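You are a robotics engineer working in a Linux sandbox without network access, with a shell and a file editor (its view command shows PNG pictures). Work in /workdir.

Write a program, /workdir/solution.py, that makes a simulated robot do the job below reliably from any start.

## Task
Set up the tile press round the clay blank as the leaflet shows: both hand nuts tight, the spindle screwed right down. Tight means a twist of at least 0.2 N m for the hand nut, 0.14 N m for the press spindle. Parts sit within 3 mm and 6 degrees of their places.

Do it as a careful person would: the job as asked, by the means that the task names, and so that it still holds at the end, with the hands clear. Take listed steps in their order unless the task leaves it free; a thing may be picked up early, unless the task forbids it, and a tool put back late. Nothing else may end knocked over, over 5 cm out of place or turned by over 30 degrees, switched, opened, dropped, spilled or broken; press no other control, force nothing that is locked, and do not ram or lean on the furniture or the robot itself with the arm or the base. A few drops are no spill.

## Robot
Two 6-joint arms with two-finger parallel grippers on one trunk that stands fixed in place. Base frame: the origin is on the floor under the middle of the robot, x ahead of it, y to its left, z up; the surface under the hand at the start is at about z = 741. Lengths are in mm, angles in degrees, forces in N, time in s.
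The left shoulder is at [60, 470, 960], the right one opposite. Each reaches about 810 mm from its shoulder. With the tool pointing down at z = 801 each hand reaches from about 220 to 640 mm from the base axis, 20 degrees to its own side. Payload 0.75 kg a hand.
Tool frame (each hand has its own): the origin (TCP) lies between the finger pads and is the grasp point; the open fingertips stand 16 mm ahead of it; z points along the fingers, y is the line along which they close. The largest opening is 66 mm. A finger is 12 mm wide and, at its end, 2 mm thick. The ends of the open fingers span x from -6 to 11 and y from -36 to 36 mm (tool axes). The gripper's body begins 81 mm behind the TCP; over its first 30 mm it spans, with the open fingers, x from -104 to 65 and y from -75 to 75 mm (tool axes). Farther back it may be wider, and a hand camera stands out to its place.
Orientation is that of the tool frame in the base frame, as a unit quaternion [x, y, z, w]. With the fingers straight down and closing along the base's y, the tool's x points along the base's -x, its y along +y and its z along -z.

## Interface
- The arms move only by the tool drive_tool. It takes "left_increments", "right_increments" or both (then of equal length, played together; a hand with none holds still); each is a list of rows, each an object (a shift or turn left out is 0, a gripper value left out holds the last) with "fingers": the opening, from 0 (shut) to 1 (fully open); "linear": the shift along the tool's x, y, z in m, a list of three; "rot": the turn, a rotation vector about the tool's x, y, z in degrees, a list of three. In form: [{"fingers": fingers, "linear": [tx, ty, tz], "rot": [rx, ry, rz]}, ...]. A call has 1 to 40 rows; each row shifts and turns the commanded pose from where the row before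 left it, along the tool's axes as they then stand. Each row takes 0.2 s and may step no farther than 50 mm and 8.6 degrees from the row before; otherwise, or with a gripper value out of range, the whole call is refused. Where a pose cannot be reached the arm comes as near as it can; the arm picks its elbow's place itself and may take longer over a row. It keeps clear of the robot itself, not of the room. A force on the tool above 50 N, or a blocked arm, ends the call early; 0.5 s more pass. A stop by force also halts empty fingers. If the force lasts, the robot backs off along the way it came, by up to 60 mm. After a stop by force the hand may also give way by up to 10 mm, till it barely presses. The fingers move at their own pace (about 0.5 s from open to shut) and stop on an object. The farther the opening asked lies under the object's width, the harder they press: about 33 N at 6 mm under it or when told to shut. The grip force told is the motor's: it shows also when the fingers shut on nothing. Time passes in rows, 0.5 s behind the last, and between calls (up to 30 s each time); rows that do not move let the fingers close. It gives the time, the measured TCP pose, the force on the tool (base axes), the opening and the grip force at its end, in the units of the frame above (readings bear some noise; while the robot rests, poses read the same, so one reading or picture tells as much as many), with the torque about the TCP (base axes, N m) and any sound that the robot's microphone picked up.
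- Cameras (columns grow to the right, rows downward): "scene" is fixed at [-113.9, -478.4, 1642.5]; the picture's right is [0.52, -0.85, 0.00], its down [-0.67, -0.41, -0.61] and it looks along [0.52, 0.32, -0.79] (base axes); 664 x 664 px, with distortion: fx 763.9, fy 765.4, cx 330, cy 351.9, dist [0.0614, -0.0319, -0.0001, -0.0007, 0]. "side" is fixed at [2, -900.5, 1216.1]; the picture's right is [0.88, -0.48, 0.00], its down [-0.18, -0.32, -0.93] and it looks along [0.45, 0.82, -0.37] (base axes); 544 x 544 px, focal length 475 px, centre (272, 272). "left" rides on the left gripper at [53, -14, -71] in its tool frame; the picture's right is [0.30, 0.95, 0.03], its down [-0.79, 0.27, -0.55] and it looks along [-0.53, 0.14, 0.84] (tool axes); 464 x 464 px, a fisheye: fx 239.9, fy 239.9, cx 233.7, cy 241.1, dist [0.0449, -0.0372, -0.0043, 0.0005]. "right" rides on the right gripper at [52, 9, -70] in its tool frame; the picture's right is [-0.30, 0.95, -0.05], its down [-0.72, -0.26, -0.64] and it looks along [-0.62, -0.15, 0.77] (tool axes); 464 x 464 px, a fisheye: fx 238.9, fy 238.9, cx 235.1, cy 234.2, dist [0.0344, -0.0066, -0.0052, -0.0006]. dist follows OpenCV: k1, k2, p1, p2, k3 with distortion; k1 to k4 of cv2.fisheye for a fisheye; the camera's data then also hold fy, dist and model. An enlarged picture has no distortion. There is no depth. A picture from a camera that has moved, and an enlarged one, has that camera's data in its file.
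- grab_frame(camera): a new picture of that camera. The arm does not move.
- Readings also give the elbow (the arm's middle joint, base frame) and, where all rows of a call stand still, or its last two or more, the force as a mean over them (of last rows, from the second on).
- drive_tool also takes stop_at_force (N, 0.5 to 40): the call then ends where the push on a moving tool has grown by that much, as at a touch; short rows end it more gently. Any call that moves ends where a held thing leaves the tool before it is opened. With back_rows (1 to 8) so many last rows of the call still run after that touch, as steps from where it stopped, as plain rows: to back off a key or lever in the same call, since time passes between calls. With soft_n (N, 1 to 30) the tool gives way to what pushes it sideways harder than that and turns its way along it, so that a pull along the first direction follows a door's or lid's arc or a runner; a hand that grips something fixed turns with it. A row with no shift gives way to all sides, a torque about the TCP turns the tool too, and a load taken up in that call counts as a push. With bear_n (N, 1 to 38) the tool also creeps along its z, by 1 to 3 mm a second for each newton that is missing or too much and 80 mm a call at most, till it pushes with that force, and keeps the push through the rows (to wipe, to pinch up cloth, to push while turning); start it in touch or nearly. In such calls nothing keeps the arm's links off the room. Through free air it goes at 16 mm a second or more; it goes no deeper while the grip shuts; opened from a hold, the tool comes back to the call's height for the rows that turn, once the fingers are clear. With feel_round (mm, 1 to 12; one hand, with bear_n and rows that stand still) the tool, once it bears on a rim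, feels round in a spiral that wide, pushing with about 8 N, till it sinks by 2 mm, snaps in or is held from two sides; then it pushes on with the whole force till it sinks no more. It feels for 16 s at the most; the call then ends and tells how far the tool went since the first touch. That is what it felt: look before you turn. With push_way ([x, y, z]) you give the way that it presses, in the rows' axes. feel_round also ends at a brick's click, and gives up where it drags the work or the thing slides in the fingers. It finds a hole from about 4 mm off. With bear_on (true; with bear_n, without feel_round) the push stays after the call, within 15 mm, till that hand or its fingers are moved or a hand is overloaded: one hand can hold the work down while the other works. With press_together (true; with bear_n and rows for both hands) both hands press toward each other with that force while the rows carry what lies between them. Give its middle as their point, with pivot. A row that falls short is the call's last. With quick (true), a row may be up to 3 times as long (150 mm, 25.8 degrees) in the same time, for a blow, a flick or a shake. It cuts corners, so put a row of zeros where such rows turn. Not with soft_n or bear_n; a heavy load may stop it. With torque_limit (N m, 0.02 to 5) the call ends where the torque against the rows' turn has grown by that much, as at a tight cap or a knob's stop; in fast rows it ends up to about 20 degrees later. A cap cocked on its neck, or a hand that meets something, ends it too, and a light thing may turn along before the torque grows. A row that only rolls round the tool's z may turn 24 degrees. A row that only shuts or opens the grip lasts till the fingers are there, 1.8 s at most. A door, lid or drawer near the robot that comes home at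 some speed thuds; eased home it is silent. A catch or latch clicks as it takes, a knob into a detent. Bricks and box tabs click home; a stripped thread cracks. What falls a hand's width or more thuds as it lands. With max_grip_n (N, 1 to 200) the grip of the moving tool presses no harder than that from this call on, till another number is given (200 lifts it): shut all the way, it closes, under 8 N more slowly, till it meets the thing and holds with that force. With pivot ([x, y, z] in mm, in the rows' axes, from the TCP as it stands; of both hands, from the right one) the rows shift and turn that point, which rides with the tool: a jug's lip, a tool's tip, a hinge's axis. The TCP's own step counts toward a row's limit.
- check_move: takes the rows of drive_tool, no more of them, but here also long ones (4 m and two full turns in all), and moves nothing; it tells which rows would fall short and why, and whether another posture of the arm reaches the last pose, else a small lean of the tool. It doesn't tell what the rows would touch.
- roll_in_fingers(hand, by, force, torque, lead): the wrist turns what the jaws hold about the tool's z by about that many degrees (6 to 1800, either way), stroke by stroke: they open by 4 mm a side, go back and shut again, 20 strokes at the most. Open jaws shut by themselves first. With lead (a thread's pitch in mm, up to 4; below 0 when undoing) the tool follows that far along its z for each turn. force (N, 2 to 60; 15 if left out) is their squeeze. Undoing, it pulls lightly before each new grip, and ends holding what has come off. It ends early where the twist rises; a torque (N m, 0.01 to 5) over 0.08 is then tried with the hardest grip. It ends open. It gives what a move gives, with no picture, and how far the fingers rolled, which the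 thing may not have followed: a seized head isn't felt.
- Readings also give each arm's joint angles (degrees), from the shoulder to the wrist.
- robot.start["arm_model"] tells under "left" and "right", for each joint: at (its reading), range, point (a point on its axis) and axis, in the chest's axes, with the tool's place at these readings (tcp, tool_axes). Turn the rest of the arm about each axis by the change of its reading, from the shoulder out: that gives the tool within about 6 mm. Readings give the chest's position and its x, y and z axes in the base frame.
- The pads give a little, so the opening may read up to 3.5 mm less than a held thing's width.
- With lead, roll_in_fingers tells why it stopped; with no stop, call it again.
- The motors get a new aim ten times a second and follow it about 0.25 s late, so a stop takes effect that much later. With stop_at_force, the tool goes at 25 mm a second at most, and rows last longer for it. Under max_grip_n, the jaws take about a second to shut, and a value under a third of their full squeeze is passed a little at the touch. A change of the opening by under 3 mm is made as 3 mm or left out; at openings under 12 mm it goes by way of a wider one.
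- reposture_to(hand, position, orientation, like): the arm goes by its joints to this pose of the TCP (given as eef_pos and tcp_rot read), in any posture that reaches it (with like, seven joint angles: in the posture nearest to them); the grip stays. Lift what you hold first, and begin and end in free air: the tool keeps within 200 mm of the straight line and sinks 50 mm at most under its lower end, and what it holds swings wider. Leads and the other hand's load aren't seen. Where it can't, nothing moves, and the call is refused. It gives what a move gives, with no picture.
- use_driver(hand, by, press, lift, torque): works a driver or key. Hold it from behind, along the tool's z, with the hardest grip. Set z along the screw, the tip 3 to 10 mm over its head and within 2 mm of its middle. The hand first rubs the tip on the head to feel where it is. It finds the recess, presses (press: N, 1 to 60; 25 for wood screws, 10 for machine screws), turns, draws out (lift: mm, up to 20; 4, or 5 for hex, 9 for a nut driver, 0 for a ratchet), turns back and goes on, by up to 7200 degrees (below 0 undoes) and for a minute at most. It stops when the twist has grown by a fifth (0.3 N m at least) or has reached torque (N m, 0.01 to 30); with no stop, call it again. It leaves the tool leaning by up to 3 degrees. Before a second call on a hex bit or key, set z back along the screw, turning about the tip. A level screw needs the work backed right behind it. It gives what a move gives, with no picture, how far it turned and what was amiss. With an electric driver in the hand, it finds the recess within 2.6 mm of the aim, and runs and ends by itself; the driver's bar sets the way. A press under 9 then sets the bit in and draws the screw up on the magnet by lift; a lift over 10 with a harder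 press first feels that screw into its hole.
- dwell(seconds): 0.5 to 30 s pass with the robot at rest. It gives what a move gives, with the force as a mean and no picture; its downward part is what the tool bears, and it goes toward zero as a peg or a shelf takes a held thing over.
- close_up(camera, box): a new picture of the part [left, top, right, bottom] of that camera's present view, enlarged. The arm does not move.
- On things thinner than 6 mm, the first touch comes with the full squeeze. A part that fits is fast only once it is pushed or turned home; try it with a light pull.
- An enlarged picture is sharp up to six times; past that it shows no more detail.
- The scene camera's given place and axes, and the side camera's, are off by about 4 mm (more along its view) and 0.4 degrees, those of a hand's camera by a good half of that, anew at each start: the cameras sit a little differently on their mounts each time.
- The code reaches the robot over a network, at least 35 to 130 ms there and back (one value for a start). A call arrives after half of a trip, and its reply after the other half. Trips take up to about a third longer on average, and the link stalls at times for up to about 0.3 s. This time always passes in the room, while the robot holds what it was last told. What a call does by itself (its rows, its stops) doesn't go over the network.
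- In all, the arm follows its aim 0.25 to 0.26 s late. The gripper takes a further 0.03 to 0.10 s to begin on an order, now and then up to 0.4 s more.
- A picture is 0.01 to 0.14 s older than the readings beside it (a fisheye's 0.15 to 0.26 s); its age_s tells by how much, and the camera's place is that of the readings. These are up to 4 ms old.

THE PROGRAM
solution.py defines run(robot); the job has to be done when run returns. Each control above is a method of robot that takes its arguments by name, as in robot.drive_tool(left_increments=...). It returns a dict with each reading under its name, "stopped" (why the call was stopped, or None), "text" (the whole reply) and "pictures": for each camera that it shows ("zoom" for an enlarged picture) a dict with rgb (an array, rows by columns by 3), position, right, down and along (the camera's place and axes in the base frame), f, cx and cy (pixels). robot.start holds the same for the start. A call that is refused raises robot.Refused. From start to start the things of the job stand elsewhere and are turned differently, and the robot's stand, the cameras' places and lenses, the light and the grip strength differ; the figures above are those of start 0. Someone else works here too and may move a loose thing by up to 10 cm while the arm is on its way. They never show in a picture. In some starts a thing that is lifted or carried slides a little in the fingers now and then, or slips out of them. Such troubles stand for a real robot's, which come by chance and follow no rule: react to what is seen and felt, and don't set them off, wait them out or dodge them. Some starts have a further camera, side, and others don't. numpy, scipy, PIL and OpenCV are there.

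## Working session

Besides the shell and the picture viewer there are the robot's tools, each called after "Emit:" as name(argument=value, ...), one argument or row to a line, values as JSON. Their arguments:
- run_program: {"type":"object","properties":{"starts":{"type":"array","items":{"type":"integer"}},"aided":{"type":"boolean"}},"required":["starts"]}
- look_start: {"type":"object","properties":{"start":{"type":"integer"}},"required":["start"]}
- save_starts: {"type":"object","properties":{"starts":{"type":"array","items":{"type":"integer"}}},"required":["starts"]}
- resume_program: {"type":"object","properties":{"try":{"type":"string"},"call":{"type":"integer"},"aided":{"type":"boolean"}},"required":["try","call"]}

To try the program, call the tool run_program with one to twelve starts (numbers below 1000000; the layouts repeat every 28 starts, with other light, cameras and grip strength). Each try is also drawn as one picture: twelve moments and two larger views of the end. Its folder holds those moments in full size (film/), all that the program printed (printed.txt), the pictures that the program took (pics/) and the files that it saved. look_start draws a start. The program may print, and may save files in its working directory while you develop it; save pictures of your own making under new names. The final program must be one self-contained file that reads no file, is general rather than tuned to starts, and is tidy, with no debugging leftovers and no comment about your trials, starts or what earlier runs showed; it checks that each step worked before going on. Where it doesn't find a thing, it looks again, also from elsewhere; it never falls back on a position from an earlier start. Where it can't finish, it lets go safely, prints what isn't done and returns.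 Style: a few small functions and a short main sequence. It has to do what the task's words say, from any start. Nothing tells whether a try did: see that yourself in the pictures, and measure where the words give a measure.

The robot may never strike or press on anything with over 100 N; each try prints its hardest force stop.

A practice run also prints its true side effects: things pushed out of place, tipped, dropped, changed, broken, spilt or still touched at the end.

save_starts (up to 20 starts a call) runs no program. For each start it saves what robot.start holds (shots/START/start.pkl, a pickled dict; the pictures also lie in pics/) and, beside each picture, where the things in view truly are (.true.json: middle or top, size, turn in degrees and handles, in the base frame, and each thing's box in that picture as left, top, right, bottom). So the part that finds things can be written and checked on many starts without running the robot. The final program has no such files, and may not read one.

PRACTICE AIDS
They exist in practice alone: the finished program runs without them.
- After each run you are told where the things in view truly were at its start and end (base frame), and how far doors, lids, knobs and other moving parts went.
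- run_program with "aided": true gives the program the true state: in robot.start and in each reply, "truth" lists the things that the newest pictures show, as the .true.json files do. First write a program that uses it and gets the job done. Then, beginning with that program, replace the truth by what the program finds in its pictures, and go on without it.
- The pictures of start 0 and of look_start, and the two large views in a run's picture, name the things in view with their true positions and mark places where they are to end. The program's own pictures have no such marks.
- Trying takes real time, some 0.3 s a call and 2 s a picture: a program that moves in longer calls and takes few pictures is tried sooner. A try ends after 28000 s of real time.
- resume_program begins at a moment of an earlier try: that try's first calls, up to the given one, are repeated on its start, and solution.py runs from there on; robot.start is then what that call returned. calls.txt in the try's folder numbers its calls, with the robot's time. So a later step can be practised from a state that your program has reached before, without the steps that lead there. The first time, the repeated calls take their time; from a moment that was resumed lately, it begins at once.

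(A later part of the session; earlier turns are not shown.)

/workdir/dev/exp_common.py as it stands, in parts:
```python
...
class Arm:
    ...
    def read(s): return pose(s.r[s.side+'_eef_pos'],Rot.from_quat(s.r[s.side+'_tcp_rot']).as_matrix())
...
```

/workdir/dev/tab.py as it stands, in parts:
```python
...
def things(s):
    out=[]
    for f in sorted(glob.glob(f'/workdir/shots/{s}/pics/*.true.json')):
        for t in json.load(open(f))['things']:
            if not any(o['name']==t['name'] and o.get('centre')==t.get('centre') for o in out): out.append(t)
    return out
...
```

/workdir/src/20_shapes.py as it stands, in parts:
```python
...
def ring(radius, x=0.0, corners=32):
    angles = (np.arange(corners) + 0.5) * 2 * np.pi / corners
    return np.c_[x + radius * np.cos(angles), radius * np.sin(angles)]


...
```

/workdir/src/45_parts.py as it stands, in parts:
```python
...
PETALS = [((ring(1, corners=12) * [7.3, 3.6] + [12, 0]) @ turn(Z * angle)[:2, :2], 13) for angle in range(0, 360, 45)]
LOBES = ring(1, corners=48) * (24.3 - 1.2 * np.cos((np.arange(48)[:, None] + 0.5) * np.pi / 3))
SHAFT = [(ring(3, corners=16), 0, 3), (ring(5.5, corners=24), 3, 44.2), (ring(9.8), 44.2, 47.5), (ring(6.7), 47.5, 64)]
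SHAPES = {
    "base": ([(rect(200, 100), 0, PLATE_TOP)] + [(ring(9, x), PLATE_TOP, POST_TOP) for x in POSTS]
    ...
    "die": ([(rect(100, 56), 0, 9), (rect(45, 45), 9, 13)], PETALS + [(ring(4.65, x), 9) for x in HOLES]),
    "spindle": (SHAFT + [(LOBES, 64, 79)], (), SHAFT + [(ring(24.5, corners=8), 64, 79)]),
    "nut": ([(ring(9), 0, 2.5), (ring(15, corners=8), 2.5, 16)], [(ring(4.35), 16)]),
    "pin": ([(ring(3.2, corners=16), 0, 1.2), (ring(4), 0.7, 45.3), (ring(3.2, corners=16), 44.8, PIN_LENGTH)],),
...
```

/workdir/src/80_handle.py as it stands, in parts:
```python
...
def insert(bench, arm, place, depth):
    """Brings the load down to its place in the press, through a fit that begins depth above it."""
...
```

```bash
cd /workdir && cat dev/hooks.py dev/off.py dev/x_nut.py dev/x_ins.py dev/x_drag.py dev/sm.py; ls runs shots
```

```text
import pickle, traceback, time, os
def dev_begin(bench):
    robot=bench.robot
    LOGFILE.append(open('log.txt','w')); DEBUG['t']=lambda:max(a.reply['t'] for a in bench.arms); n=[0]; saved=[]
    def rec(v): return dict(side=v.arm.side,joints=v.joints,opening=v.opening,frame=v.frame,pic=dict(rgb=v.rgb,f=v.focal[0],fy=v.focal[1],cx=v.centre[0],cy=v.centre[1],model=None if v.fisheye is None else 'fisheye',dist=v.fisheye))
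    def tour(views):
        saved.extend(rec(v) for v in views); pickle.dump(dict(start=robot.start,views=saved,brackets=[a.bracket for a in bench.arms]),open('survey.pkl','wb'))
    def snap_(tag,view,*groups):
        img=view.rgb[...,::-1].copy()
        for (members,frame,blockers),col in zip(groups,((0,255,0),(255,0,255))):
            for k,(sh,loc) in enumerate(members):
                b=list(blockers)+[s for j,(s2,l2) in enumerate(members) if j!=k for s in placed(s2.solids,frame@l2)]
                for p in view.outline(sh,frame@loc,b)[1]: cv2.circle(img,tuple(int(v) for v in p*16),10,col,-1,cv2.LINE_AA,4)
        n[0]+=1; cv2.putText(img,f"{n[0]} {tag} t{int(DEBUG['t']())}",(4,16),0,.55,(0,255,255),1)
        cv2.imwrite(f's{n[0]:03d}.jpg',img,[cv2.IMWRITE_JPEG_QUALITY,88]); log('   snap',n[0])
        r=rec(view); r['pic']['rgb']=cv2.imencode('.jpg',view.rgb,[cv2.IMWRITE_JPEG_QUALITY,97])[1]
        with open('snaps.pkl','ab') as f: pickle.dump(dict(n=n[0],tag=tag,view=r,state=dev_state(bench)),f)
    def trace(a,rows):
        with open('trace.pkl','ab') as f: pickle.dump(dict(t=a.reply['t'],side=a.side,cmd=a.joints(a.aim),read=a.joints(),angles=a.value('joint angles'),force=a.value('ft_force'),rows=len(rows),who=[fr.name for fr in traceback.extract_stack()[-6:-2]],tip=apply(a.tool(),TIP[:3,3])),f)
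    DEBUG.update(tour=tour,snap=snap_,trace=trace)
def dev_state(bench):
    return dict(t=DEBUG['t'](),table=bench.table,scale=bench.scale,parts=[(p.kind,p.frame,p.place) for p in bench.parts],arms=[{k:getattr(a,k) for k in('trim','bracket','ways','aim','hold')}|{'load':bench.parts.index(a.load) if a.load else None} for a in bench.arms])
def dev_mark(bench,tag):
    log('MARK',tag)
    with open('marks.pkl','ab') as f: pickle.dump((tag,dev_state(bench)|dict(area=np.packbits(bench.area),clutter=np.packbits(bench.clutter>0))),f)
def dev_restore(bench,st):
    bench.table,bench.scale=st['table'],st['scale']; bench.parts=[]
    for k,f,pl in st['parts']: bench.parts.append(Part(k,bench.scale,f)); bench.parts[-1].place=pl
    if 'area' in st:
        un=lambda b:np.unpackbits(b)[:GROUND[...,0].size].reshape(GROUND.shape[:2])>0
        bench.area,bench.clutter=un(st['area']),np.float32(50*un(st['clutter']))
    for a,d in zip(bench.arms,st['arms']):
        a.__dict__.update(d); a.calibrated=True; a.load=None if d['load'] is None else bench.parts[d['load']]
def dev_truth(bench,arm,*names):
    if 'truth' not in bench.robot.start or not DEBUG.get('aided',1): return
    r=bench.robot.grab_frame(camera=arm.side)
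    for t in r.get('truth',[]):
        if any(n in t['name'] and 'holder' not in t['name'] for n in names): log('   TRUTH',t['name'],t['centre'],t.get('yaw'),t.get('tilt'),t.get('foot_top_z'),{k:v for k,v in t.items() if k not in('name','centre','yaw','tilt','foot_top_z','size','box')})
def load_all(path):
    out=[]
    with open(path,'rb') as f:
        try:
            while True: out.append(pickle.load(f))
        except EOFError: return out
def dev_resume(robot,survey,*states):
    now=robot.start; robot.start=pickle.load(open(f'/workdir/runs/{survey}/survey.pkl','rb'))['start']
    bench=Bench(robot); dev_begin(bench); pickle.dump(dict(start=robot.start,views=[]),open('survey.pkl','wb'))
    for a in bench.arms: a.reply=now
    for st in states: dev_restore(bench,st)
    return bench
def said(arm): return ' / '.join(l for l in arm.reply['text'].split('\n') if not l.startswith(('left_','right_','chest','t:')) and 'joints allow' not in l).replace('; the commanded pose is now the measured one','').replace('since the first touch','').replace('it sank and bears again, or is held from two sides','SANK').replace('stopped in row','row')
DEBUG['said']=said; DEBUG['truth']=dev_truth
def mark(run,tag): return [m[1] for m in load_all(f'/workdir/runs/{run}/marks.pkl') if m[0]==tag][-1]
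import sys,glob,pickle,time,types,os
sys.path.insert(0,'/workdir/dev')
from mont import mont
from tab import things
for f in sorted(glob.glob('/workdir/src/*.py')): exec(compile(open(f).read(),f,'exec'))
np.set_printoptions(suppress=True,precision=2,linewidth=200)
SV=[1,4,5,7,9,14,18,26]
def load_survey(s,path=None):
    d=pickle.load(open(path or f'/workdir/runs/010_start{s}/survey.pkl','rb'))
    rob=types.SimpleNamespace(start=d['start']); arms={k:Arm(rob,k) for k in('left','right')}; views=[]
    for r in d['views']:
        a=arms[r['side']]; v=View(a,r['pic']); v.joints,v.opening=r['joints'],r['opening']; v.frame=a.tool(v.joints)@a.mount; views.append(v)
    return list(arms.values()),views,d['start']
def draw(view,members,frame,img=None,col=(0,255,0),k=2,blockers=()):
    if img is None: img=cv2.resize(view.rgb[...,::-1],None,fx=k,fy=k,interpolation=cv2.INTER_CUBIC)
    for sh,loc in members:
        _,px,_,_=view.outline(sh,frame@loc,blockers)
        for p in px: cv2.circle(img,tuple(int(v) for v in ((p+.5)*k-.5)*16),14,col,-1,cv2.LINE_AA,4)
    return img
def calibrated(s,path=None):
    arms,views,st=load_survey(s,path); c=f'/tmp/cal_{(path or str(s)).replace("/","_")}.pkl'
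    wide=[v for v in views if v.fisheye is not None]
    if not os.path.exists(c):
        for a in arms: calibrate_camera([v for v in views if v.arm is a and v.fisheye is None][0])
        for v in wide: v.frame=v.arm.tool(v.joints)@v.arm.mount
        tz=calibrate_arms(arms,wide); pickle.dump(([(a.trim,a.bracket) for a in arms],tz,np.median(abs(DEBUG['miss']))),open(c,'wb'))
    cal,tz,DEBUG['med']=pickle.load(open(c,'rb'))
    for a,(t,b) in zip(arms,cal): a.trim,a.bracket=t,b
    for v in wide: v.frame=v.arm.tool(v.joints)@v.arm.mount
    return arms,wide,st,tz
ALLSV=sorted(glob.glob('/workdir/runs/*/survey.pkl'))
def startof(p): return int(p.split('start')[1].split('/')[0])
exec(open('/workdir/dev/hooks.py').read())
def show_trace(run,t0,t1):
    T=load_all(f'/workdir/runs/{run}/trace.pkl'); f=lambda v:' '.join(f'{x:5.2f}' for x in v)
    for a,b in zip(T,T[1:]):
        if t0<=b['t']<=t1: print(f"{b['t']:.0f}",[w for w in b['who'] if w not in('follow','line')][-1][:6].ljust(6),b['rows'],'dcmd',f((b['cmd']-a['cmd'])[:5]),'| lag',f((b['read']-b['cmd'])[:5]),'| dtip',' '.join(f'{x:4.1f}' for x in b['tip']-a['tip']))
def off_bench(run):
    rob=types.SimpleNamespace(start=pickle.load(open(f'/workdir/runs/{run}/survey.pkl','rb'))['start']); return Bench(rob)
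def snap_view(bench,rec):
    dev_restore(bench,rec['state']); r=rec['view']; a=bench.arms[r['side']=='right']
    v=View(a,dict(r['pic'],rgb=cv2.imdecode(r['pic']['rgb'],1))); v.joints,v.opening,v.frame=r['joints'],r['opening'],r['frame']; return v
def snaps(run): return load_all(f'/workdir/runs/{run}/snaps.pkl')
def quiet(): LOGFILE[:]=[open('/dev/null','w')]

def run(robot):
    bench=dev_resume(robot,'011_start1',mark('017_start1','nut on')); arm=bench.arms[0]; s=bench.scale
    try:
        for p in bench.parts:
            if p.place is not None and p.kind!='pin': p.place=shift(z=1)@p.place; p.frame=bench.base.frame@p.place
        P=in_press(bench,arm); place=shift(-75*s,0,119.7*s)@spin(heading(P[:3,0])); part=arm.load
        arm.line(shift(z=25)@arm.tool(),5)
        for kind,x,z,entry in [(None,0,119.7,124.5),("nut",75,119.7,124.5),("spindle",0,107,115)]:
          if kind:
            part=[p for p in bench.all(kind) if p.place is None][0]
            places=[shift(x*s,0,z*s)@t for t in part.twins]
            for _ in range(6):
                goals=[bench.base.frame@p for p in places]
                c=grasp_costs(bench,part,goals)+NEVER*~part.grasps(bench.arms[0])[2]
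                c+=leaning(part.known_grasps[0])*(NEVER if kind=='nut' else .2)
                arm,g,frame,last=next_move(bench,part,goals,c)
                try: pick(bench,arm,part,g)
                except Trouble as e: log('TROUBLE',e); let_go(arm); bench.search(part); continue
                if last: break
                put(bench,arm,frame)
            place=places[[frame is g_ for g_ in goals].index(True)]
          dev_mark(bench,'held '+part.kind)
          insert(bench,arm,place,(entry-z)*s)
          if kind=='spindle': dev_truth(bench,arm,kind); dev_mark(bench,'spindle in'); break
          part.place=place; screw(bench,arm,1.25,111.3*s,.2)
    except Exception: log(traceback.format_exc()); print(traceback.format_exc()[-600:])

def run(robot):
    bench=dev_resume(robot,'011_start1',load_all('/workdir/runs/011_start1/marks.pkl')[-1][1],load_all('/workdir/runs/011_start1/snaps.pkl')[-1]['state'])
    try:
        for a in bench.arms: a.aim=a.reading()
        s=bench.scale
        for kind,x,z,entry,drop in [("pin",-37.7,7.5,20,0),("pin",37.7,7.5,20,0),("die",0,20,53.5,0),("mould",0,29,53.5,0),("clay",0,33,49,11.5),("punch",0,44,49,0),("crossbar",0,95,124,0),("nut",-75,110.3,124,0)]:
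            part=[p for p in bench.all(kind) if p.place is None][0]
            places=[shift(x*s,0,(z+drop)*s)@t for t in part.twins]
            for _ in range(6):
                goals=[bench.base.frame@p for p in places]
                c=grasp_costs(bench,part,goals)+NEVER*~part.grasps(bench.arms[0])[2]
                if kind=='nut': c+=NEVER*(leaning(part.known_grasps[0])>1); DEBUG['any']=1
                arm,g,frame,last=next_move(bench,part,goals,c)
                try: pick(bench,arm,part,g)
                except Trouble as e: log('TROUBLE',e); let_go(arm); bench.search(part); continue
                if last: break
                put(bench,arm,frame)
            place=places[[frame is g_ for g_ in goals].index(True)]
            insert(bench,arm,place,(entry-z-drop)*s)
            if kind=='nut': dev_mark(bench,'nut on'); break
            let_go(arm)
            part.place=shift(z=-drop*s)@place; part.frame=bench.base.frame@part.place
            bench.locate(arm.look(),bench.base,0); dev_truth(bench,arm,{'pin':'guide'}.get(kind,kind)); dev_mark(bench,kind)
    except Exception: log(traceback.format_exc()); print(traceback.format_exc()[-600:])

def run(robot):
    bench=Bench(robot); dev_begin(bench)
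    try:
        bench.survey(); dev_mark(bench,'survey')
        base=bench.base; x0=robot.start['truth'][0]['centre'][0]
        t0=time.time(); grasps=base.grasps(bench.arms[0]); log('grasps',len(grasps[0]),time.time()-t0)
        moves={492:[(-50,45,0),(50,0,0),(-50,20,0)],594:[(-50,50,0),(40,-10,0),(-50,20,0)],518:[(-60,60,0),(30,0,0),(-40,30,0)]}[int(x0)]
        for k,mv in enumerate(moves):
            c=grasp_costs(bench,base,grasps,[base.frame])[0]; T=base.frame@grasps[0]
            along=abs(T[:,:3,1]@unit(np.array(mv,float)))
            c=c+(along if k<2 else -along)*.4; c[1]+=1
            i,g=np.unravel_index(c.argmin(),c.shape); arm=bench.arms[i]; G=grasps[0][g]
            log('grasp',arm.side,c[i,g],'lean',180-tilt(T[g]),'along',along[g])
            arm.grip(34); bench.travel(arm,shift(z=100)@base.frame@G); bench.locate(arm.look(),base)
            arm.lower(base.frame@G); bench.locate(arm.look(),base,0); log('at',gap(base.frame@G,arm.tool())); arm.steer(base.frame@G,TIP[:3,3],.8)
            log('grip',arm.grip(0)); dev_truth(bench,arm,'base'); start=arm.tool()
            for j in range(1,4):
                try: arm.line(pose(np.array(mv)*j/3+unit(np.array(mv,float))*10)@start,5)
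                except Stopped as e: log(e)
                log('pull',gap(arm.tool(),start),arm.value('ft_force'),arm.value('opening')); dev_truth(bench,arm,'base')
                bench.locate(arm.look(),base,25); log('   post in tool',apply(inv(arm.tool())@base.frame,(G@TIP)[:3,3]))
            arm.line(arm.tool()); arm.grip(34); arm.line(shift(z=100)@arm.tool()); bench.locate(arm.look(),base)
        bench.travel(arm,arm.rest_pose())
    except Exception: log(traceback.format_exc()); print(traceback.format_exc()[-600:])
import sys,cv2
sys.path.insert(0,'/workdir/dev')
from mont import mont
# sm.py run cols crop(x0,y0,x1,y1|-) size n...
run,cols,crop,size=sys.argv[1:5]
ims=[cv2.imread(f'/workdir/runs/{run}/s{int(n):03d}.jpg') for n in sys.argv[5:]]
if crop!='-':
    a,b,c,d=map(int,crop.split(',')); ims=[i[b:d,a:c] for i in ims]
mont(ims,'/tmp/m.png',int(cols),int(size))
runs:
003_start0
004_start0
005_start0
005_start14
005_start17
007_start4
009_start0
009_start5
010_start1
010_start14
010_start18
010_start26
010_start4
010_start5
010_start7
010_start9
011_start1
011_start26
011_start9
012_start1
013_start1
014_start1
015_start1
016_start1
016_start9
017_start1
018_start1
019_start1

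shots:
0
1
10
1021
11
12
13
14
15
16
17
18
19
2
20
21
22
23
24
25
26
27
28
3
35
4
49
5
56
6
63
7
8
9
```

```bash
cd /workdir && ls start0/pics shots/1 shots/1/pics && cat shots/1/pics/*scene*.true.json | head -c 3500; echo; cat dev/tab.py; tail -30 runs/019_start1/log.txt; tail -5 runs/019_start1/calls.txt
```

```text
shots/1:
pics
start.pkl

shots/1/pics:
000_left.json
000_left.png
000_left.true.json
000_right.json
000_right.png
000_right.true.json
000_scene.json
000_scene.png
000_scene.true.json
000_side.json
000_side.png
000_side.true.json

start0/pics:
000_left.json
000_left.png
000_right.json
000_right.png
000_scene.json
000_scene.png
000_side.json
000_side.png
{"time_s": 0.0, "things": [{"name": "press base", "centre": [492.0, 138.0, 806.0], "size": [188.0, 94.0, 118.0], "yaw": -41.0, "tilt": 0, "foot_top_z": [747.0, 865.0], "box": [211, 271, 291, 397]}, {"name": "guide pin", "centre": [290.0, 263.0, 773.0], "size": [8.0, 8.0, 43.0], "yaw": 55.0, "tilt": 0, "foot_top_z": [752.0, 795.0], "box": [244, 445, 251, 464]}, {"name": "guide pin", "centre": [298.0, 226.0, 773.0], "size": [8.0, 8.0, 43.0], "yaw": -46.0, "tilt": 0, "foot_top_z": [752.0, 795.0], "box": [265, 429, 272, 448]}, {"name": "flower die", "centre": [365.0, 464.0, 753.0], "size": [94.0, 53.0, 12.0], "yaw": -167.0, "tilt": 0, "foot_top_z": [747.0, 759.0], "box": [41, 477, 93, 543]}, {"name": "tile mould", "centre": [476.0, 347.0, 756.0], "size": [94.0, 53.0, 19.0], "yaw": -17.0, "tilt": 0, "foot_top_z": [747.0, 766.0], "box": [124, 384, 158, 441]}, {"name": "clay blank", "centre": [360.0, 368.0, 752.0], "size": [40.0, 40.0, 10.0], "yaw": -114.0, "tilt": 0, "foot_top_z": [747.0, 757.0], "box": [141, 456, 172, 488]}, {"name": "square punch", "centre": [503.0, -29.0, 760.0], "size": [43.0, 43.0, 26.0], "yaw":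 32.0, "tilt": 0, "foot_top_z": [747.0, 773.0], "box": [317, 300, 348, 325]}, {"name": "press crossbar", "centre": [321.0, 99.0, 756.0], "size": [179.0, 30.0, 18.0], "yaw": -77.0, "tilt": 0, "foot_top_z": [747.0, 765.0], "box": [286, 364, 380, 444]}, {"name": "hand nut", "centre": [336.0, -95.0, 754.0], "size": [28.0, 28.0, 15.0], "yaw": -5.0, "tilt": 0, "foot_top_z": [747.0, 762.0], "box": [416, 338, 433, 353]}, {"name": "hand nut", "centre": [354.0, -140.0, 754.0], "size": [28.0, 28.0, 15.0], "yaw": -66.0, "tilt": 0, "foot_top_z": [747.0, 762.0], "box": [429, 322, 445, 337]}, {"name": "press spindle", "centre": [418.0, -137.0, 762.0], "size": [45.0, 45.0, 75.0], "yaw": -180.0, "tilt": 73, "foot_top_z": [728.0, 795.0], "box": [387, 287, 428, 325]}, {"name": "spindle holder", "centre": [551.0, -127.0, 766.0], "size": [66.0, 66.0, 38.0], "yaw": -71.0, "tilt": 0, "foot_top_z": [747.0, 785.0], "box": [336, 254, 385, 298]}, {"name": "pin holder", "centre": [294.0, 245.0, 756.0], "size": [75.0, 41.0, 19.0], "yaw": -78.0, "tilt": 0, "foot_top_z": [747.0, 766.0], "box": [228, 432, 290, 487]}, {"name": "folded orange t-shirt", "centre": [413.0, 669.0, 777.0], "corners": [[561.0, 672.0, 776.0], [386.0, 801.0, 787.0], [281.0, 645.0, 786.0], [439.0, 534.0, 786.0]], "top_z": 788.0, "box": [-3, 481, 2, 493]}]}
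import pickle, json, glob, numpy as np
def things(s):
    out=[]
    for f in sorted(glob.glob(f'/workdir/shots/{s}/pics/*.true.json')):
        for t in json.load(open(f))['things']:
            if not any(o['name']==t['name'] and o.get('centre')==t.get('centre') for o in out): out.append(t)
    return out
if __name__=='__main__':
  names=['press base','guide pin','flower die','tile mould','clay blank','square punch','press crossbar','hand nut','press spindle','spindle holder','pin holder','leaflet']
  allnames={}
  for s in range(28):
    T=things(s)
    for t in T: allnames.setdefault(t['name'],[]).append(s)
  for k,v in allnames.items(): print(k,len(v),v if len(v)<15 else '')
  for n in ['press base','press spindle','spindle holder','leaflet']:
    print(n)
    for s in range(28):
        for t in things(s):
            if t['name']==n: print(' ',s,t['centre'],t['size'],t['yaw'],t['tilt'],t['foot_top_z'])
1078 locate spindle 0.88 [ 9.52 12.36 -1.71 -0.18  0.   12.03]
1078    snap 55
1078 TROUBLE the spindle is not where it was
1100 search spindle 150 0.68
1100    snap 56
1100 plan spindle 4.0 now 0.94 direct 4.0 arm 0 goal [421.21 201.55 849.39] lean 58.14 14.75 w 45.11
1118 locate spindle 0.89 [ 8.58  9.3  -2.4  -0.2   0.09  9.16]
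1118    snap 57
1118 TROUBLE the spindle is not where it was
1140 search spindle 150 0.66
1140    snap 58
1140 plan spindle 4.0 now 0.94 direct 4.0 arm 0 goal [421.21 201.55 849.39] lean 58.11 14.75 w 45.11
1158 locate spindle 0.92 [ 9.97 12.75 -2.4  -0.22  0.03 12.26]
1158    snap 59
1158 TROUBLE the spindle is not where it was
1180 search spindle 150 0.7
1180    snap 60
1180 MARK held spindle
1191 Traceback (most recent call last):
  File "solution.py", line 1331, in run
    insert(bench,arm,place,(entry-z)*s)
    ~~~~~~^^^^^^^^^^^^^^^^^^^^^^^^^^^^^
  File "solution.py", line 1198, in insert
    check_hold(arm)
    ~~~~~~~~~~^^^^^
  File "solution.py", line 1148, in check_hold
    view = arm.look(None if np.ptp(part.shape.points) > 85 else around(apply(arm.tool() @ arm.hold, part.shape.points), 18))
                                   ^^^^^^^^^^
AttributeError: 'NoneType' object has no attribute 'shape'

704 1179.4 s drive_tool
705 1180.5 s dwell
706 1180.5 s grab_frame
707 1187.2 s drive_tool
708 1191.0 s drive_tool
```

View /workdir/start0/pics/000_scene.png

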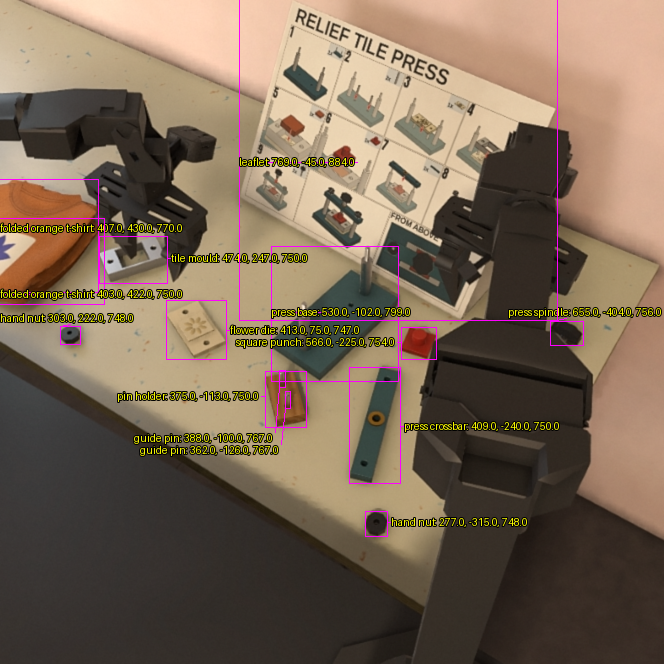

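```bash
cd /workdir && cat > /tmp/a.py <<'E'
import sys; sys.path.insert(0,'dev')
from tab import things
import numpy as np
for s in list(range(28))+[28,35,49,56,63,1021]:
    T=things(s); g=lambda n:[t for t in T if t['name']==n]
    def f(n):
        t=g(n)
        if not t: return '-'
        t=t[0]; c=np.array(t['centre'][:2]); r=min(np.hypot(*(c-[60,470])),np.hypot(*(c-[60,-470])))
        return f"{int(c[0]):4d},{int(c[1]):4d} r{int(r):3d} y{int(t['yaw']):4d} t{t['tilt']:3d}"
    print(f'{s:4d}',f('press base'),'|',f('press spindle'),'|',f('spindle holder'),'|',f('pin holder'), '| far', [ (t['name'].split()[-1],int(min(np.hypot(*(np.array(t['centre'][:2])-[60,470])),np.hypot(*(np.array(t['centre'][:2])-[60,-470]))))) for t in T if t['name'].split()[-1] in('die','mould','blank','punch','crossbar','nut') and min(np.hypot(*(np.array(t['centre'][:2])-[60,470])),np.hypot(*(np.array(t['centre'][:2])-[60,-470])))>590])
E
python3 /tmp/a.py
```

```text
   0  530,-102 r596 y 172 t  0 |  655,-404 r598 y-132 t 73 |  516,-387 r463 y -62 t  0 |  375,-113 r476 y-134 t  0 | far []
   1  492, 138 r544 y -41 t  0 |  418,-137 r488 y-180 t 73 |  551,-127 r598 y -71 t  0 |  294, 245 r324 y -78 t  0 | far [('punch', 625)]
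   2  516, 187 r536 y  -8 t  0 |  550,  27 r660 y 158 t 73 |  542, -77 r621 y-122 t  0 |  350, 401 r298 y -62 t  0 | far []
   3  555,-120 r606 y -96 t  0 |  459,-319 r426 y -57 t 73 |  538,-291 r510 y-134 t  0 |  291,  65 r466 y -90 t  0 | far [('mould', 617)]
   4  411,  57 r542 y 114 t  0 |  490,-192 r512 y 139 t 73 |  498,-137 r550 y-100 t  0 |  263, 224 r318 y -68 t  0 | far [('mould', 639), ('punch', 613)]
   5  496, 100 r571 y-155 t  0 |  583, -67 r660 y -75 t 73 |  518,-111 r581 y -43 t 90 |  283, 259 r307 y -81 t  0 | far []
   6  480,  51 r593 y 174 t  0 |  417,-161 r472 y  54 t 73 |  484,-169 r519 y-141 t  0 |  355, 239 r374 y-120 t  0 | far [('punch', 688)]
   7  480,  13 r620 y -88 t  0 |  499,-269 r482 y -65 t 73 |  554,-256 r538 y -57 t  0 |  336, 122 r444 y -79 t  0 | far [('die', 697), ('punch', 678)]
   8  580,  16 r690 y -57 t  0 |  469,-222 r478 y 118 t 73 |  582,-215 r580 y -96 t  0 |  336, 171 r406 y -50 t  0 | far []
   9  518,  22 r640 y -91 t  0 |  393,-158 r456 y 105 t 73 |  521,-135 r569 y -96 t 90 |  336, 275 r337 y -62 t  0 | far [('punch', 631)]
  10  566,  58 r652 y  96 t  0 |  503, -85 r586 y -25 t 73 |  565,-235 r557 y -83 t 90 |  394, 207 r425 y -88 t  0 | far [('punch', 649)]
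  11  471,  96 r555 y-161 t  0 |  413,-117 r499 y-134 t 73 |  540,-221 r540 y -88 t  0 |  300, 172 r382 y-109 t  0 | far [('punch', 641)]
  12  509,-152 r550 y -98 t  0 |  707,-325 r663 y -74 t 73 |  579,-348 r533 y-147 t  0 |  436, 113 r518 y -60 t  0 | far [('die', 668)]
  13  565,  -1 r689 y  37 t  0 |  706,-183 r706 y  92 t 73 | - |  377, 156 r446 y -96 t  0 | far []
  14  404, -15 r570 y -99 t  0 |  517,-265 r500 y 158 t 73 |  444,-320 r412 y-121 t  0 |  281,  57 r468 y-120 t  0 | far [('mould', 644)]
  15  575,-120 r622 y 108 t  0 |  657,-381 r603 y-141 t 73 |  601,-339 r556 y-120 t 90 |  390, -26 r553 y-135 t  0 | far [('mould', 594)]
  16  571,-123 r617 y  16 t  0 |  488,-358 r442 y-105 t 73 |  589,-380 r536 y -39 t  0 |  388,   8 r566 y-115 t  0 | far [('die', 679)]
  17  528,  11 r655 y -89 t  0 |  460,-260 r451 y  23 t 73 |  520,-198 r534 y  46 t180 |  346, 264 r352 y-122 t  0 | far []
  18  565,  -4 r687 y 130 t  0 |  493,-278 r473 y -47 t 73 |  549,-230 r544 y 130 t 90 |  451, 112 r530 y-133 t  0 | far []
  19  430,  -3 r595 y -87 t  0 |  525,-292 r497 y-173 t 73 | - |  385, 211 r415 y -77 t  0 | far [('die', 653), ('punch', 629)]
  20  454,  22 r596 y 118 t  0 |  401,-151 r466 y-117 t 73 |  538,-191 r553 y-108 t  0 |  375, 296 r359 y -81 t  0 | far [('punch', 682)]
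  21  479, -19 r615 y -76 t  0 |  629, -24 r722 y  48 t 73 | - |  416, 192 r451 y -89 t  0 | far [('die', 616), ('blank', 605)]
  22  456, 226 r465 y-173 t  0 |  476,  58 r585 y -93 t 73 |  554, -57 r643 y -88 t  0 |  298, 294 r296 y -76 t  0 | far [('mould', 659)]
  23  429,  12 r588 y-174 t  0 |  399,-293 r382 y 163 t 73 |  448,-243 r449 y-115 t  0 |  338, 258 r349 y-119 t  0 | far []
  24  457, -77 r558 y -85 t  0 |  613,-361 r563 y  85 t 73 |  515,-338 r473 y -70 t  0 |  421, 103 r514 y -99 t  0 | far [('die', 638), ('mould', 641)]
  25  469,-118 r539 y -17 t  0 |  578,-349 r531 y-167 t 73 |  537,-294 r508 y -50 t  0 |  344, 134 r439 y -75 t  0 | far [('die', 647), ('mould', 626)]
  26  594,  15 r701 y  43 t  0 |  618,-140 r648 y -70 t 73 |  637,-241 r620 y -29 t 90 |  355,  91 r480 y -71 t  0 | far [('die', 646)]
  27  485, 206 r500 y  67 t  0 |  544,-178 r565 y -54 t 73 |  554, -97 r619 y-145 t 90 |  331, 200 r382 y -67 t  0 | far [('mould', 614), ('punch', 677)]
  28  530,-102 r596 y 172 t  0 |  656,-396 r600 y 149 t 73 |  516,-387 r463 y -62 t  0 |  375,-113 r476 y-134 t  0 | far []
  35  480,  13 r620 y -88 t  0 |  482,-280 r462 y-130 t 73 |  553,-256 r537 y -57 t  0 |  336, 122 r444 y -79 t  0 | far [('die', 697), ('punch', 678)]
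  49  479, -19 r615 y -76 t  0 |  631, -23 r725 y  36 t 73 |  546,-265 r527 y -46 t  0 |  416, 192 r451 y -89 t  0 | far [('die', 616), ('blank', 605)]
  56  530,-102 r596 y 172 t  0 |  656,-403 r599 y-135 t 73 |  516,-387 r463 y -62 t  0 |  375,-113 r476 y-134 t  0 | far []
  63  480,  13 r620 y -88 t  0 |  486,-277 r467 y-128 t 73 |  553,-256 r537 y -58 t  0 |  336, 122 r444 y -79 t  0 | far [('die', 697), ('punch', 678)]
1021  565,  -1 r689 y  37 t  0 |  706,-185 r706 y  92 t 73 | - |  377, 156 r446 y -96 t  0 | far []
```

```bash
cd /workdir && grep -E "lined|felt|tighten|TRUTH|MARK|plan" runs/019_start1/log.txt | cut -c1-260 | head -50; grep -nE "^[0-9]+ 9(0|1|2)[0-9]\." runs/019_start1/calls.txt; cat dev/t_det.py
```

```text
597 MARK held nut
601 lined 4.51 [ 0.83 -0.41 11.    0.02 -0.38  0.09] [ 0.1 -0.1  1.1]
619 felt [-1.69  1.52  4.62  0.25  0.2  -2.02] [ 1.7 -5.2  9.3] the left tool went : [-0.1, -2.1, -0.1]
629 lined 4.51 [ 0.51 -1.25 10.22  0.05  0.02 -0.11] [-0.3  0.   2.1]
639 felt [ 0.88  1.09 -2.91  0.34 -0.32 -0.81] [ 0.8 -0.1  3.8] the left tool went : [-2.6, -0.6, -5.4] / row 1 (left hand): SANK
642    TRUTH hand nut [336.0, -95.0, 754.0] -5.0 0 [747.0, 762.0] {}
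642    TRUTH hand nut [477.0, 154.0, 867.0] 39.0 0 [859.0, 875.0] {}
653    TRUTH hand nut [336.0, -95.0, 754.0] -5.0 0 [747.0, 762.0] {}
653    TRUTH hand nut [477.0, 154.0, 866.0] 83.0 0 [858.0, 874.0] {}
664    TRUTH hand nut [336.0, -95.0, 754.0] -5.0 0 [747.0, 762.0] {}
664    TRUTH hand nut [477.0, 154.0, 865.0] 127.0 0 [857.0, 872.0] {}
676    TRUTH hand nut [336.0, -95.0, 754.0] -5.0 0 [747.0, 762.0] {}
676    TRUTH hand nut [477.0, 154.0, 864.0] 173.0 0 [856.0, 871.0] {}
687    TRUTH hand nut [336.0, -95.0, 754.0] -5.0 0 [747.0, 762.0] {}
687    TRUTH hand nut [477.0, 154.0, 863.0] -142.0 0 [855.0, 870.0] {}
698    TRUTH hand nut [336.0, -95.0, 754.0] -5.0 0 [747.0, 762.0] {}
698    TRUTH hand nut [477.0, 154.0, 862.0] -97.0 0 [854.0, 869.0] {}
713    TRUTH hand nut [336.0, -95.0, 754.0] -5.0 0 [747.0, 762.0] {}
713    TRUTH hand nut [477.0, 154.0, 861.0] -50.0 0 [853.0, 868.0] {}
725 tighten 6.02 [-0.03  0.08 -0.24] [0.  0.6 3. ] 25.3 row 5 (left hand): the torque grew by the amount asked
726    TRUTH hand nut [336.0, -95.0, 754.0] -5.0 0 [747.0, 762.0] {}
726    TRUTH hand nut [477.0, 154.0, 861.0] -107.0 0 [853.0, 868.0] {}
728 plan nut 0.76 now 0.03 direct 1000.0 arm 1 via [305.    15.   747.34] lean 10.01 10.01 w 26.03
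761 plan nut 0.01 now 0.01 direct 0.01 arm 0 goal [371.84 245.53 860.28] lean 0.03 0.34 w 26.03
788 MARK held nut
802 lined 4.51 [-0.87 -0.45 10.49  0.    0.12  0.04] [0.8 0.2 1.7]
820 felt [ 0.01 -1.13 -2.13 -0.41  0.52  0.96] [10.1 -2.4  3.9] the left tool went : [-0.1, 0.0, -0.8]
825    TRUTH hand nut [370.0, 246.0, 866.0] -48.0 0 [859.0, 874.0] {}
825    TRUTH hand nut [477.0, 154.0, 861.0] -107.0 0 [853.0, 868.0] {}
843    TRUTH hand nut [366.0, 248.0, 866.0] -138.0 0 [859.0, 874.0] {}
843    TRUTH hand nut [474.0, 157.0, 861.0] -106.0 0 [853.0, 868.0] {}
854    TRUTH hand nut [366.0, 248.0, 865.0] -89.0 0 [858.0, 873.0] {}
854    TRUTH hand nut [474.0, 157.0, 861.0] -106.0 0 [853.0, 868.0] {}
865    TRUTH hand nut [366.0, 248.0, 864.0] -47.0 0 [857.0, 872.0] {}
865    TRUTH hand nut [474.0, 157.0, 861.0] -106.0 0 [853.0, 868.0] {}
877    TRUTH hand nut [366.0, 248.0, 863.0] -3.0 0 [856.0, 871.0] {}
877    TRUTH hand nut [473.0, 157.0, 861.0] -106.0 0 [853.0, 868.0] {}
888    TRUTH hand nut [366.0, 248.0, 862.0] 43.0 0 [854.0, 870.0] {}
888    TRUTH hand nut [473.0, 157.0, 861.0] -106.0 0 [853.0, 868.0] {}
900    TRUTH hand nut [365.0, 248.0, 861.0] 88.0 0 [853.0, 869.0] {}
900    TRUTH hand nut [473.0, 157.0, 861.0] -106.0 0 [853.0, 868.0] {}
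913 tighten 5.56 [-0.04  0.06 -0.22] [ 1.3 -1.2  3.4] 25.1 row 5 (left hand): the torque grew by the amount asked
914    TRUTH hand nut [365.0, 248.0, 861.0] -12.0 0 [853.0, 868.0] {}
914    TRUTH hand nut [473.0, 157.0, 861.0] -106.0 0 [853.0, 868.0] {}
916 plan spindle 4.7 now 0.0 direct 12.61 arm 1 via [394.03 -65.46 751.42] lean 1.96 1.96 w 45.11
966 plan spindle 4.02 now 0.96 direct 4.02 arm 0 goal [421.21 201.55 849.39] lean 58.41 14.75 w 45.11
1012 plan spindle 4.0 now 0.94 direct 4.0 arm 0 goal [421.21 201.55 849.39] lean 58.17 14.75 w 45.11
1060 plan spindle 4.0 now 0.94 direct 4.0 arm 0 goal [421.21 201.55 849.39] lean 58.04 14.75 w 45.11
1100 plan spindle 4.0 now 0.94 direct 4.0 arm 0 goal [421.21 201.55 849.39] lean 58.14 14.75 w 45.11
1140 plan spindle 4.0 now 0.94 direct 4.0 arm 0 goal [421.21 201.55 849.39] lean 58.11 14.75 w 45.11
595:595 900.1 s drive_tool
596:596 900.2 s grab_frame
597:597 904.0 s drive_tool
598:598 905.1 s dwell
599:599 905.2 s grab_frame
600:600 906.9 s drive_tool
601:601 908.6 s drive_tool
602:602 910.8 s drive_tool
603:603 912.1 s drive_tool
604:604 913.7 s drive_tool
605:605 914.9 s drive_tool
606:606 915.0 s grab_frame
607:607 916.8 s drive_tool
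608:608 928.8 s drive_tool
exec(open('/workdir/dev/off.py').read())
NAME={'base':'press base','crossbar':'press crossbar','punch':'square punch','mould':'tile mould','clay':'clay blank','die':'flower die','spindle':'press spindle','nut':'hand nut'}
ims=[]
sel=[p for p in ALLSV if any(a in p for a in sys.argv[1:])]
for p in sel:
    s=startof(p); arms,views,st,tz=calibrated(s,p); t0=time.time(); top=top_view(views,tz); TA=table_area(top); ALL=grown(TA,10)
    sc=.96
    for _ in range(2):
        big=[Part(k,sc) for k in ('base','crossbar')]
        for k,P in enumerate(big): P.frame,q=detect(P,P.rests,views,tz,ALL,big[:k])
        sc,tz=measure_scale(big,views)
    base=big[0]; T=st['truth']; print(DEBUG[0].round(),DEBUG[90].round(),end=' ')
    print(s,'scale %.3f true %.3f'%(sc,T[0]['size'][0]/200),'dz %.1f'%(tz-T[0]['foot_top_z'][0]),'sd',DEBUG['scale'][0].std(0),len(DEBUG['scale'][0]),'dxy',base.middle[:2]-T[0]['centre'][:2],'q %.2f'%q)
    parts=[base]; o=''
    for k in list(SHAPES)[1:-3]+['nut','nut','spindle']:
        DEBUG['cand']=[]; P=Part(k,sc); P.frame,q=detect(P,P.rests,views,tz,ALL,parts); parts.append(P)
        e=min([norm(P.middle[:2]-t['centre'][:2]) for t in T if t['name']==NAME.get(k,k)]+[999])
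        q2=max([c[2]*min(1,2*c[3]) for c in DEBUG['cand'] if norm(apply(c[1],P.shape.middle)-P.middle)>25]+[0])
        o+=f" {k[:3]}{k.split()[-1][0]} {q:.2f}/{q2:.2f} {'' if e<10 else 'E%d'%e}"
    print('  ',o,'t %.0f'%(time.time()-t0))
    im=np.clip(np.exp(top@inv(np.array([[1 / 3, 1, 0], [1 / 3, -1, 1], [1 / 3, 0, -1]])))*200,0,255).astype(np.uint8)[...,::-1].copy(); im[~TA,2]=255
    for P in parts: im[cells(P.shape.visible(P.frame,P.middle+Z*1e4)[0])]=(0,255,0)
    ims.append(im[::-1,::-1])
ims+=[v.rgb[...,::-1] for v in load_survey(14)[1][3:13:3]]
mont(ims,'/tmp/v/a.png',4,480)
```

```bash
cd /workdir && python3 - <<'E'
import re
def sub(f,a,b):
    s=open(f).read(); assert a in s,(f,a); open(f,'w').write(s.replace(a,b))
sub('src/45_parts.py','''LOBES = ring(1, corners=48) * (24.3 - 1.2 * np.cos((np.arange(48)[:, None] + 0.5) * np.pi / 3))
SHAFT = [(ring(3, corners=16), 0, 3), (ring(5.5, corners=24), 3, 44.2), (ring(9.8), 44.2, 47.5), (ring(6.7), 47.5, 64)]
''','')
sub('src/45_parts.py','''    "spindle": (SHAFT + [(LOBES, 64, 79)], (), SHAFT + [(ring(24.5, corners=8), 64, 79)]),
''','''    "spindle": ([(ring(3, corners=16), 0, 3), (ring(5.5), 3, 44.2), (ring(9.8), 44.2, 47.5), (ring(6.7), 47.5, 64), (ring(24.3), 64, 79)],),
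''')
E
cat > /tmp/sub.py <<'E'
def sub(f,a,b):
    s=open('/workdir/'+f).read(); assert s.count(a)==1,(f,a,s.count(a)); open('/workdir/'+f,'w').write(s.replace(a,b))
E
cp /tmp/sub.py dev/sub.py; mkdir -p /tmp/v; time python3 dev/t_det.py 010_ 011_start9 2>&1 | tail -20
```

```text
41.0 23.0 14 scale 0.992 true 0.990 dz 0.4 sd [0.23 0.55 0.83] 6 dxy [ 4.63 -1.73] q 0.84
    croc 0.84/0.39  punp 0.78/0.00  moum 0.75/0.24  pinh 0.77/0.37  clac 0.85/0.22  spih 0.80/0.33  died 0.66/0.32  nutn 0.71/0.62  nutn 0.62/0.33  spis 0.55/0.35  t 29
47.0 31.0 18 scale 0.938 true 0.940 dz -0.5 sd [0.39 0.6  0.41] 6 dxy [-1.51 -6.18] q 0.88
    croc 0.88/0.37  punp 0.78/0.00  moum 0.75/0.35  pinh 0.76/0.35  clac 0.79/0.37  spih 0.75/0.31  died 0.52/0.25  nutn 0.84/0.80  nutn 0.80/0.32  spis 0.71/0.29  t 27
52.0 19.0 26 scale 0.939 true 0.940 dz -0.7 sd [0.4  0.48 0.76] 6 dxy [ 1.5  -1.74] q 0.83
    croc 0.83/0.37  punp 0.76/0.00  moum 0.66/0.32  pinh 0.64/0.26  clac 0.72/0.31  spih 0.81/0.27  died 0.43/0.18  nutn 0.76/0.73  nutn 0.73/0.27  spis 0.67/0.27  t 27
24.0 28.0 4 scale 0.943 true 0.945 dz -2.4 sd [0.3  0.79 1.26] 6 dxy [ 2.2  -1.75] q 0.68
    croc 0.68/0.29  punp 0.75/0.00  moum 0.68/0.33  pinh 0.66/0.32  clac 0.77/0.37  spih 0.72/0.40  died 0.60/0.28  nutn 0.77/0.76  nutn 0.76/0.44  spis 0.53/0.27  t 28
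43.0 31.0 5 scale 0.966 true 0.965 dz -2.9 sd [0.47 0.35 0.61] 6 dxy [-0.63  5.9 ] q 0.87
    croc 0.87/0.40  punp 0.81/0.17  moum 0.74/0.33  pinh 0.49/0.33  clac 0.77/0.28  spih 0.77/0.16  died 0.52/0.26  nutn 0.82/0.78  nutn 0.78/0.31  spis 0.66/0.25  t 29
46.0 29.0 7 scale 0.973 true 0.975 dz -1.3 sd [0.63 0.53 0.81] 6 dxy [0.42 4.35] q 0.89
    croc 0.89/0.39  punp 0.75/0.00  moum 0.70/0.33  pinh 0.76/0.36  clac 0.83/0.30  spih 0.69/0.25  died 0.55/0.26  nutn 0.81/0.72  nutn 0.72/0.29  spis 0.66/0.27  t 27
39.0 30.0 9 scale 0.987 true 0.990 dz -2.3 sd [0.62 0.22 0.95] 6 dxy [0.23 0.54] q 0.90
    croc 0.90/0.39  punp 0.77/0.00  moum 0.71/0.29  pinh 0.66/0.29  clac 0.83/0.30  spih 0.80/0.25  died 0.52/0.30  nutn 0.80/0.76  nutn 0.76/0.36  spis 0.59/0.25  t 26
Traceback (most recent call last):
  File "/workdir/dev/t_det.py", line 6, in <module>
    s=startof(p); arms,views,st,tz=calibrated(s,p); t0=time.time(); top=top_view(views,tz); TA=table_area(top); ALL=grown(TA,10)
                                   ~~~~~~~~~~^^^^^
  File "<string>", line 24, in calibrated
IndexError: list index out of range
real	3m43.300s
user	3m43.743s
sys	0m2.446s
```

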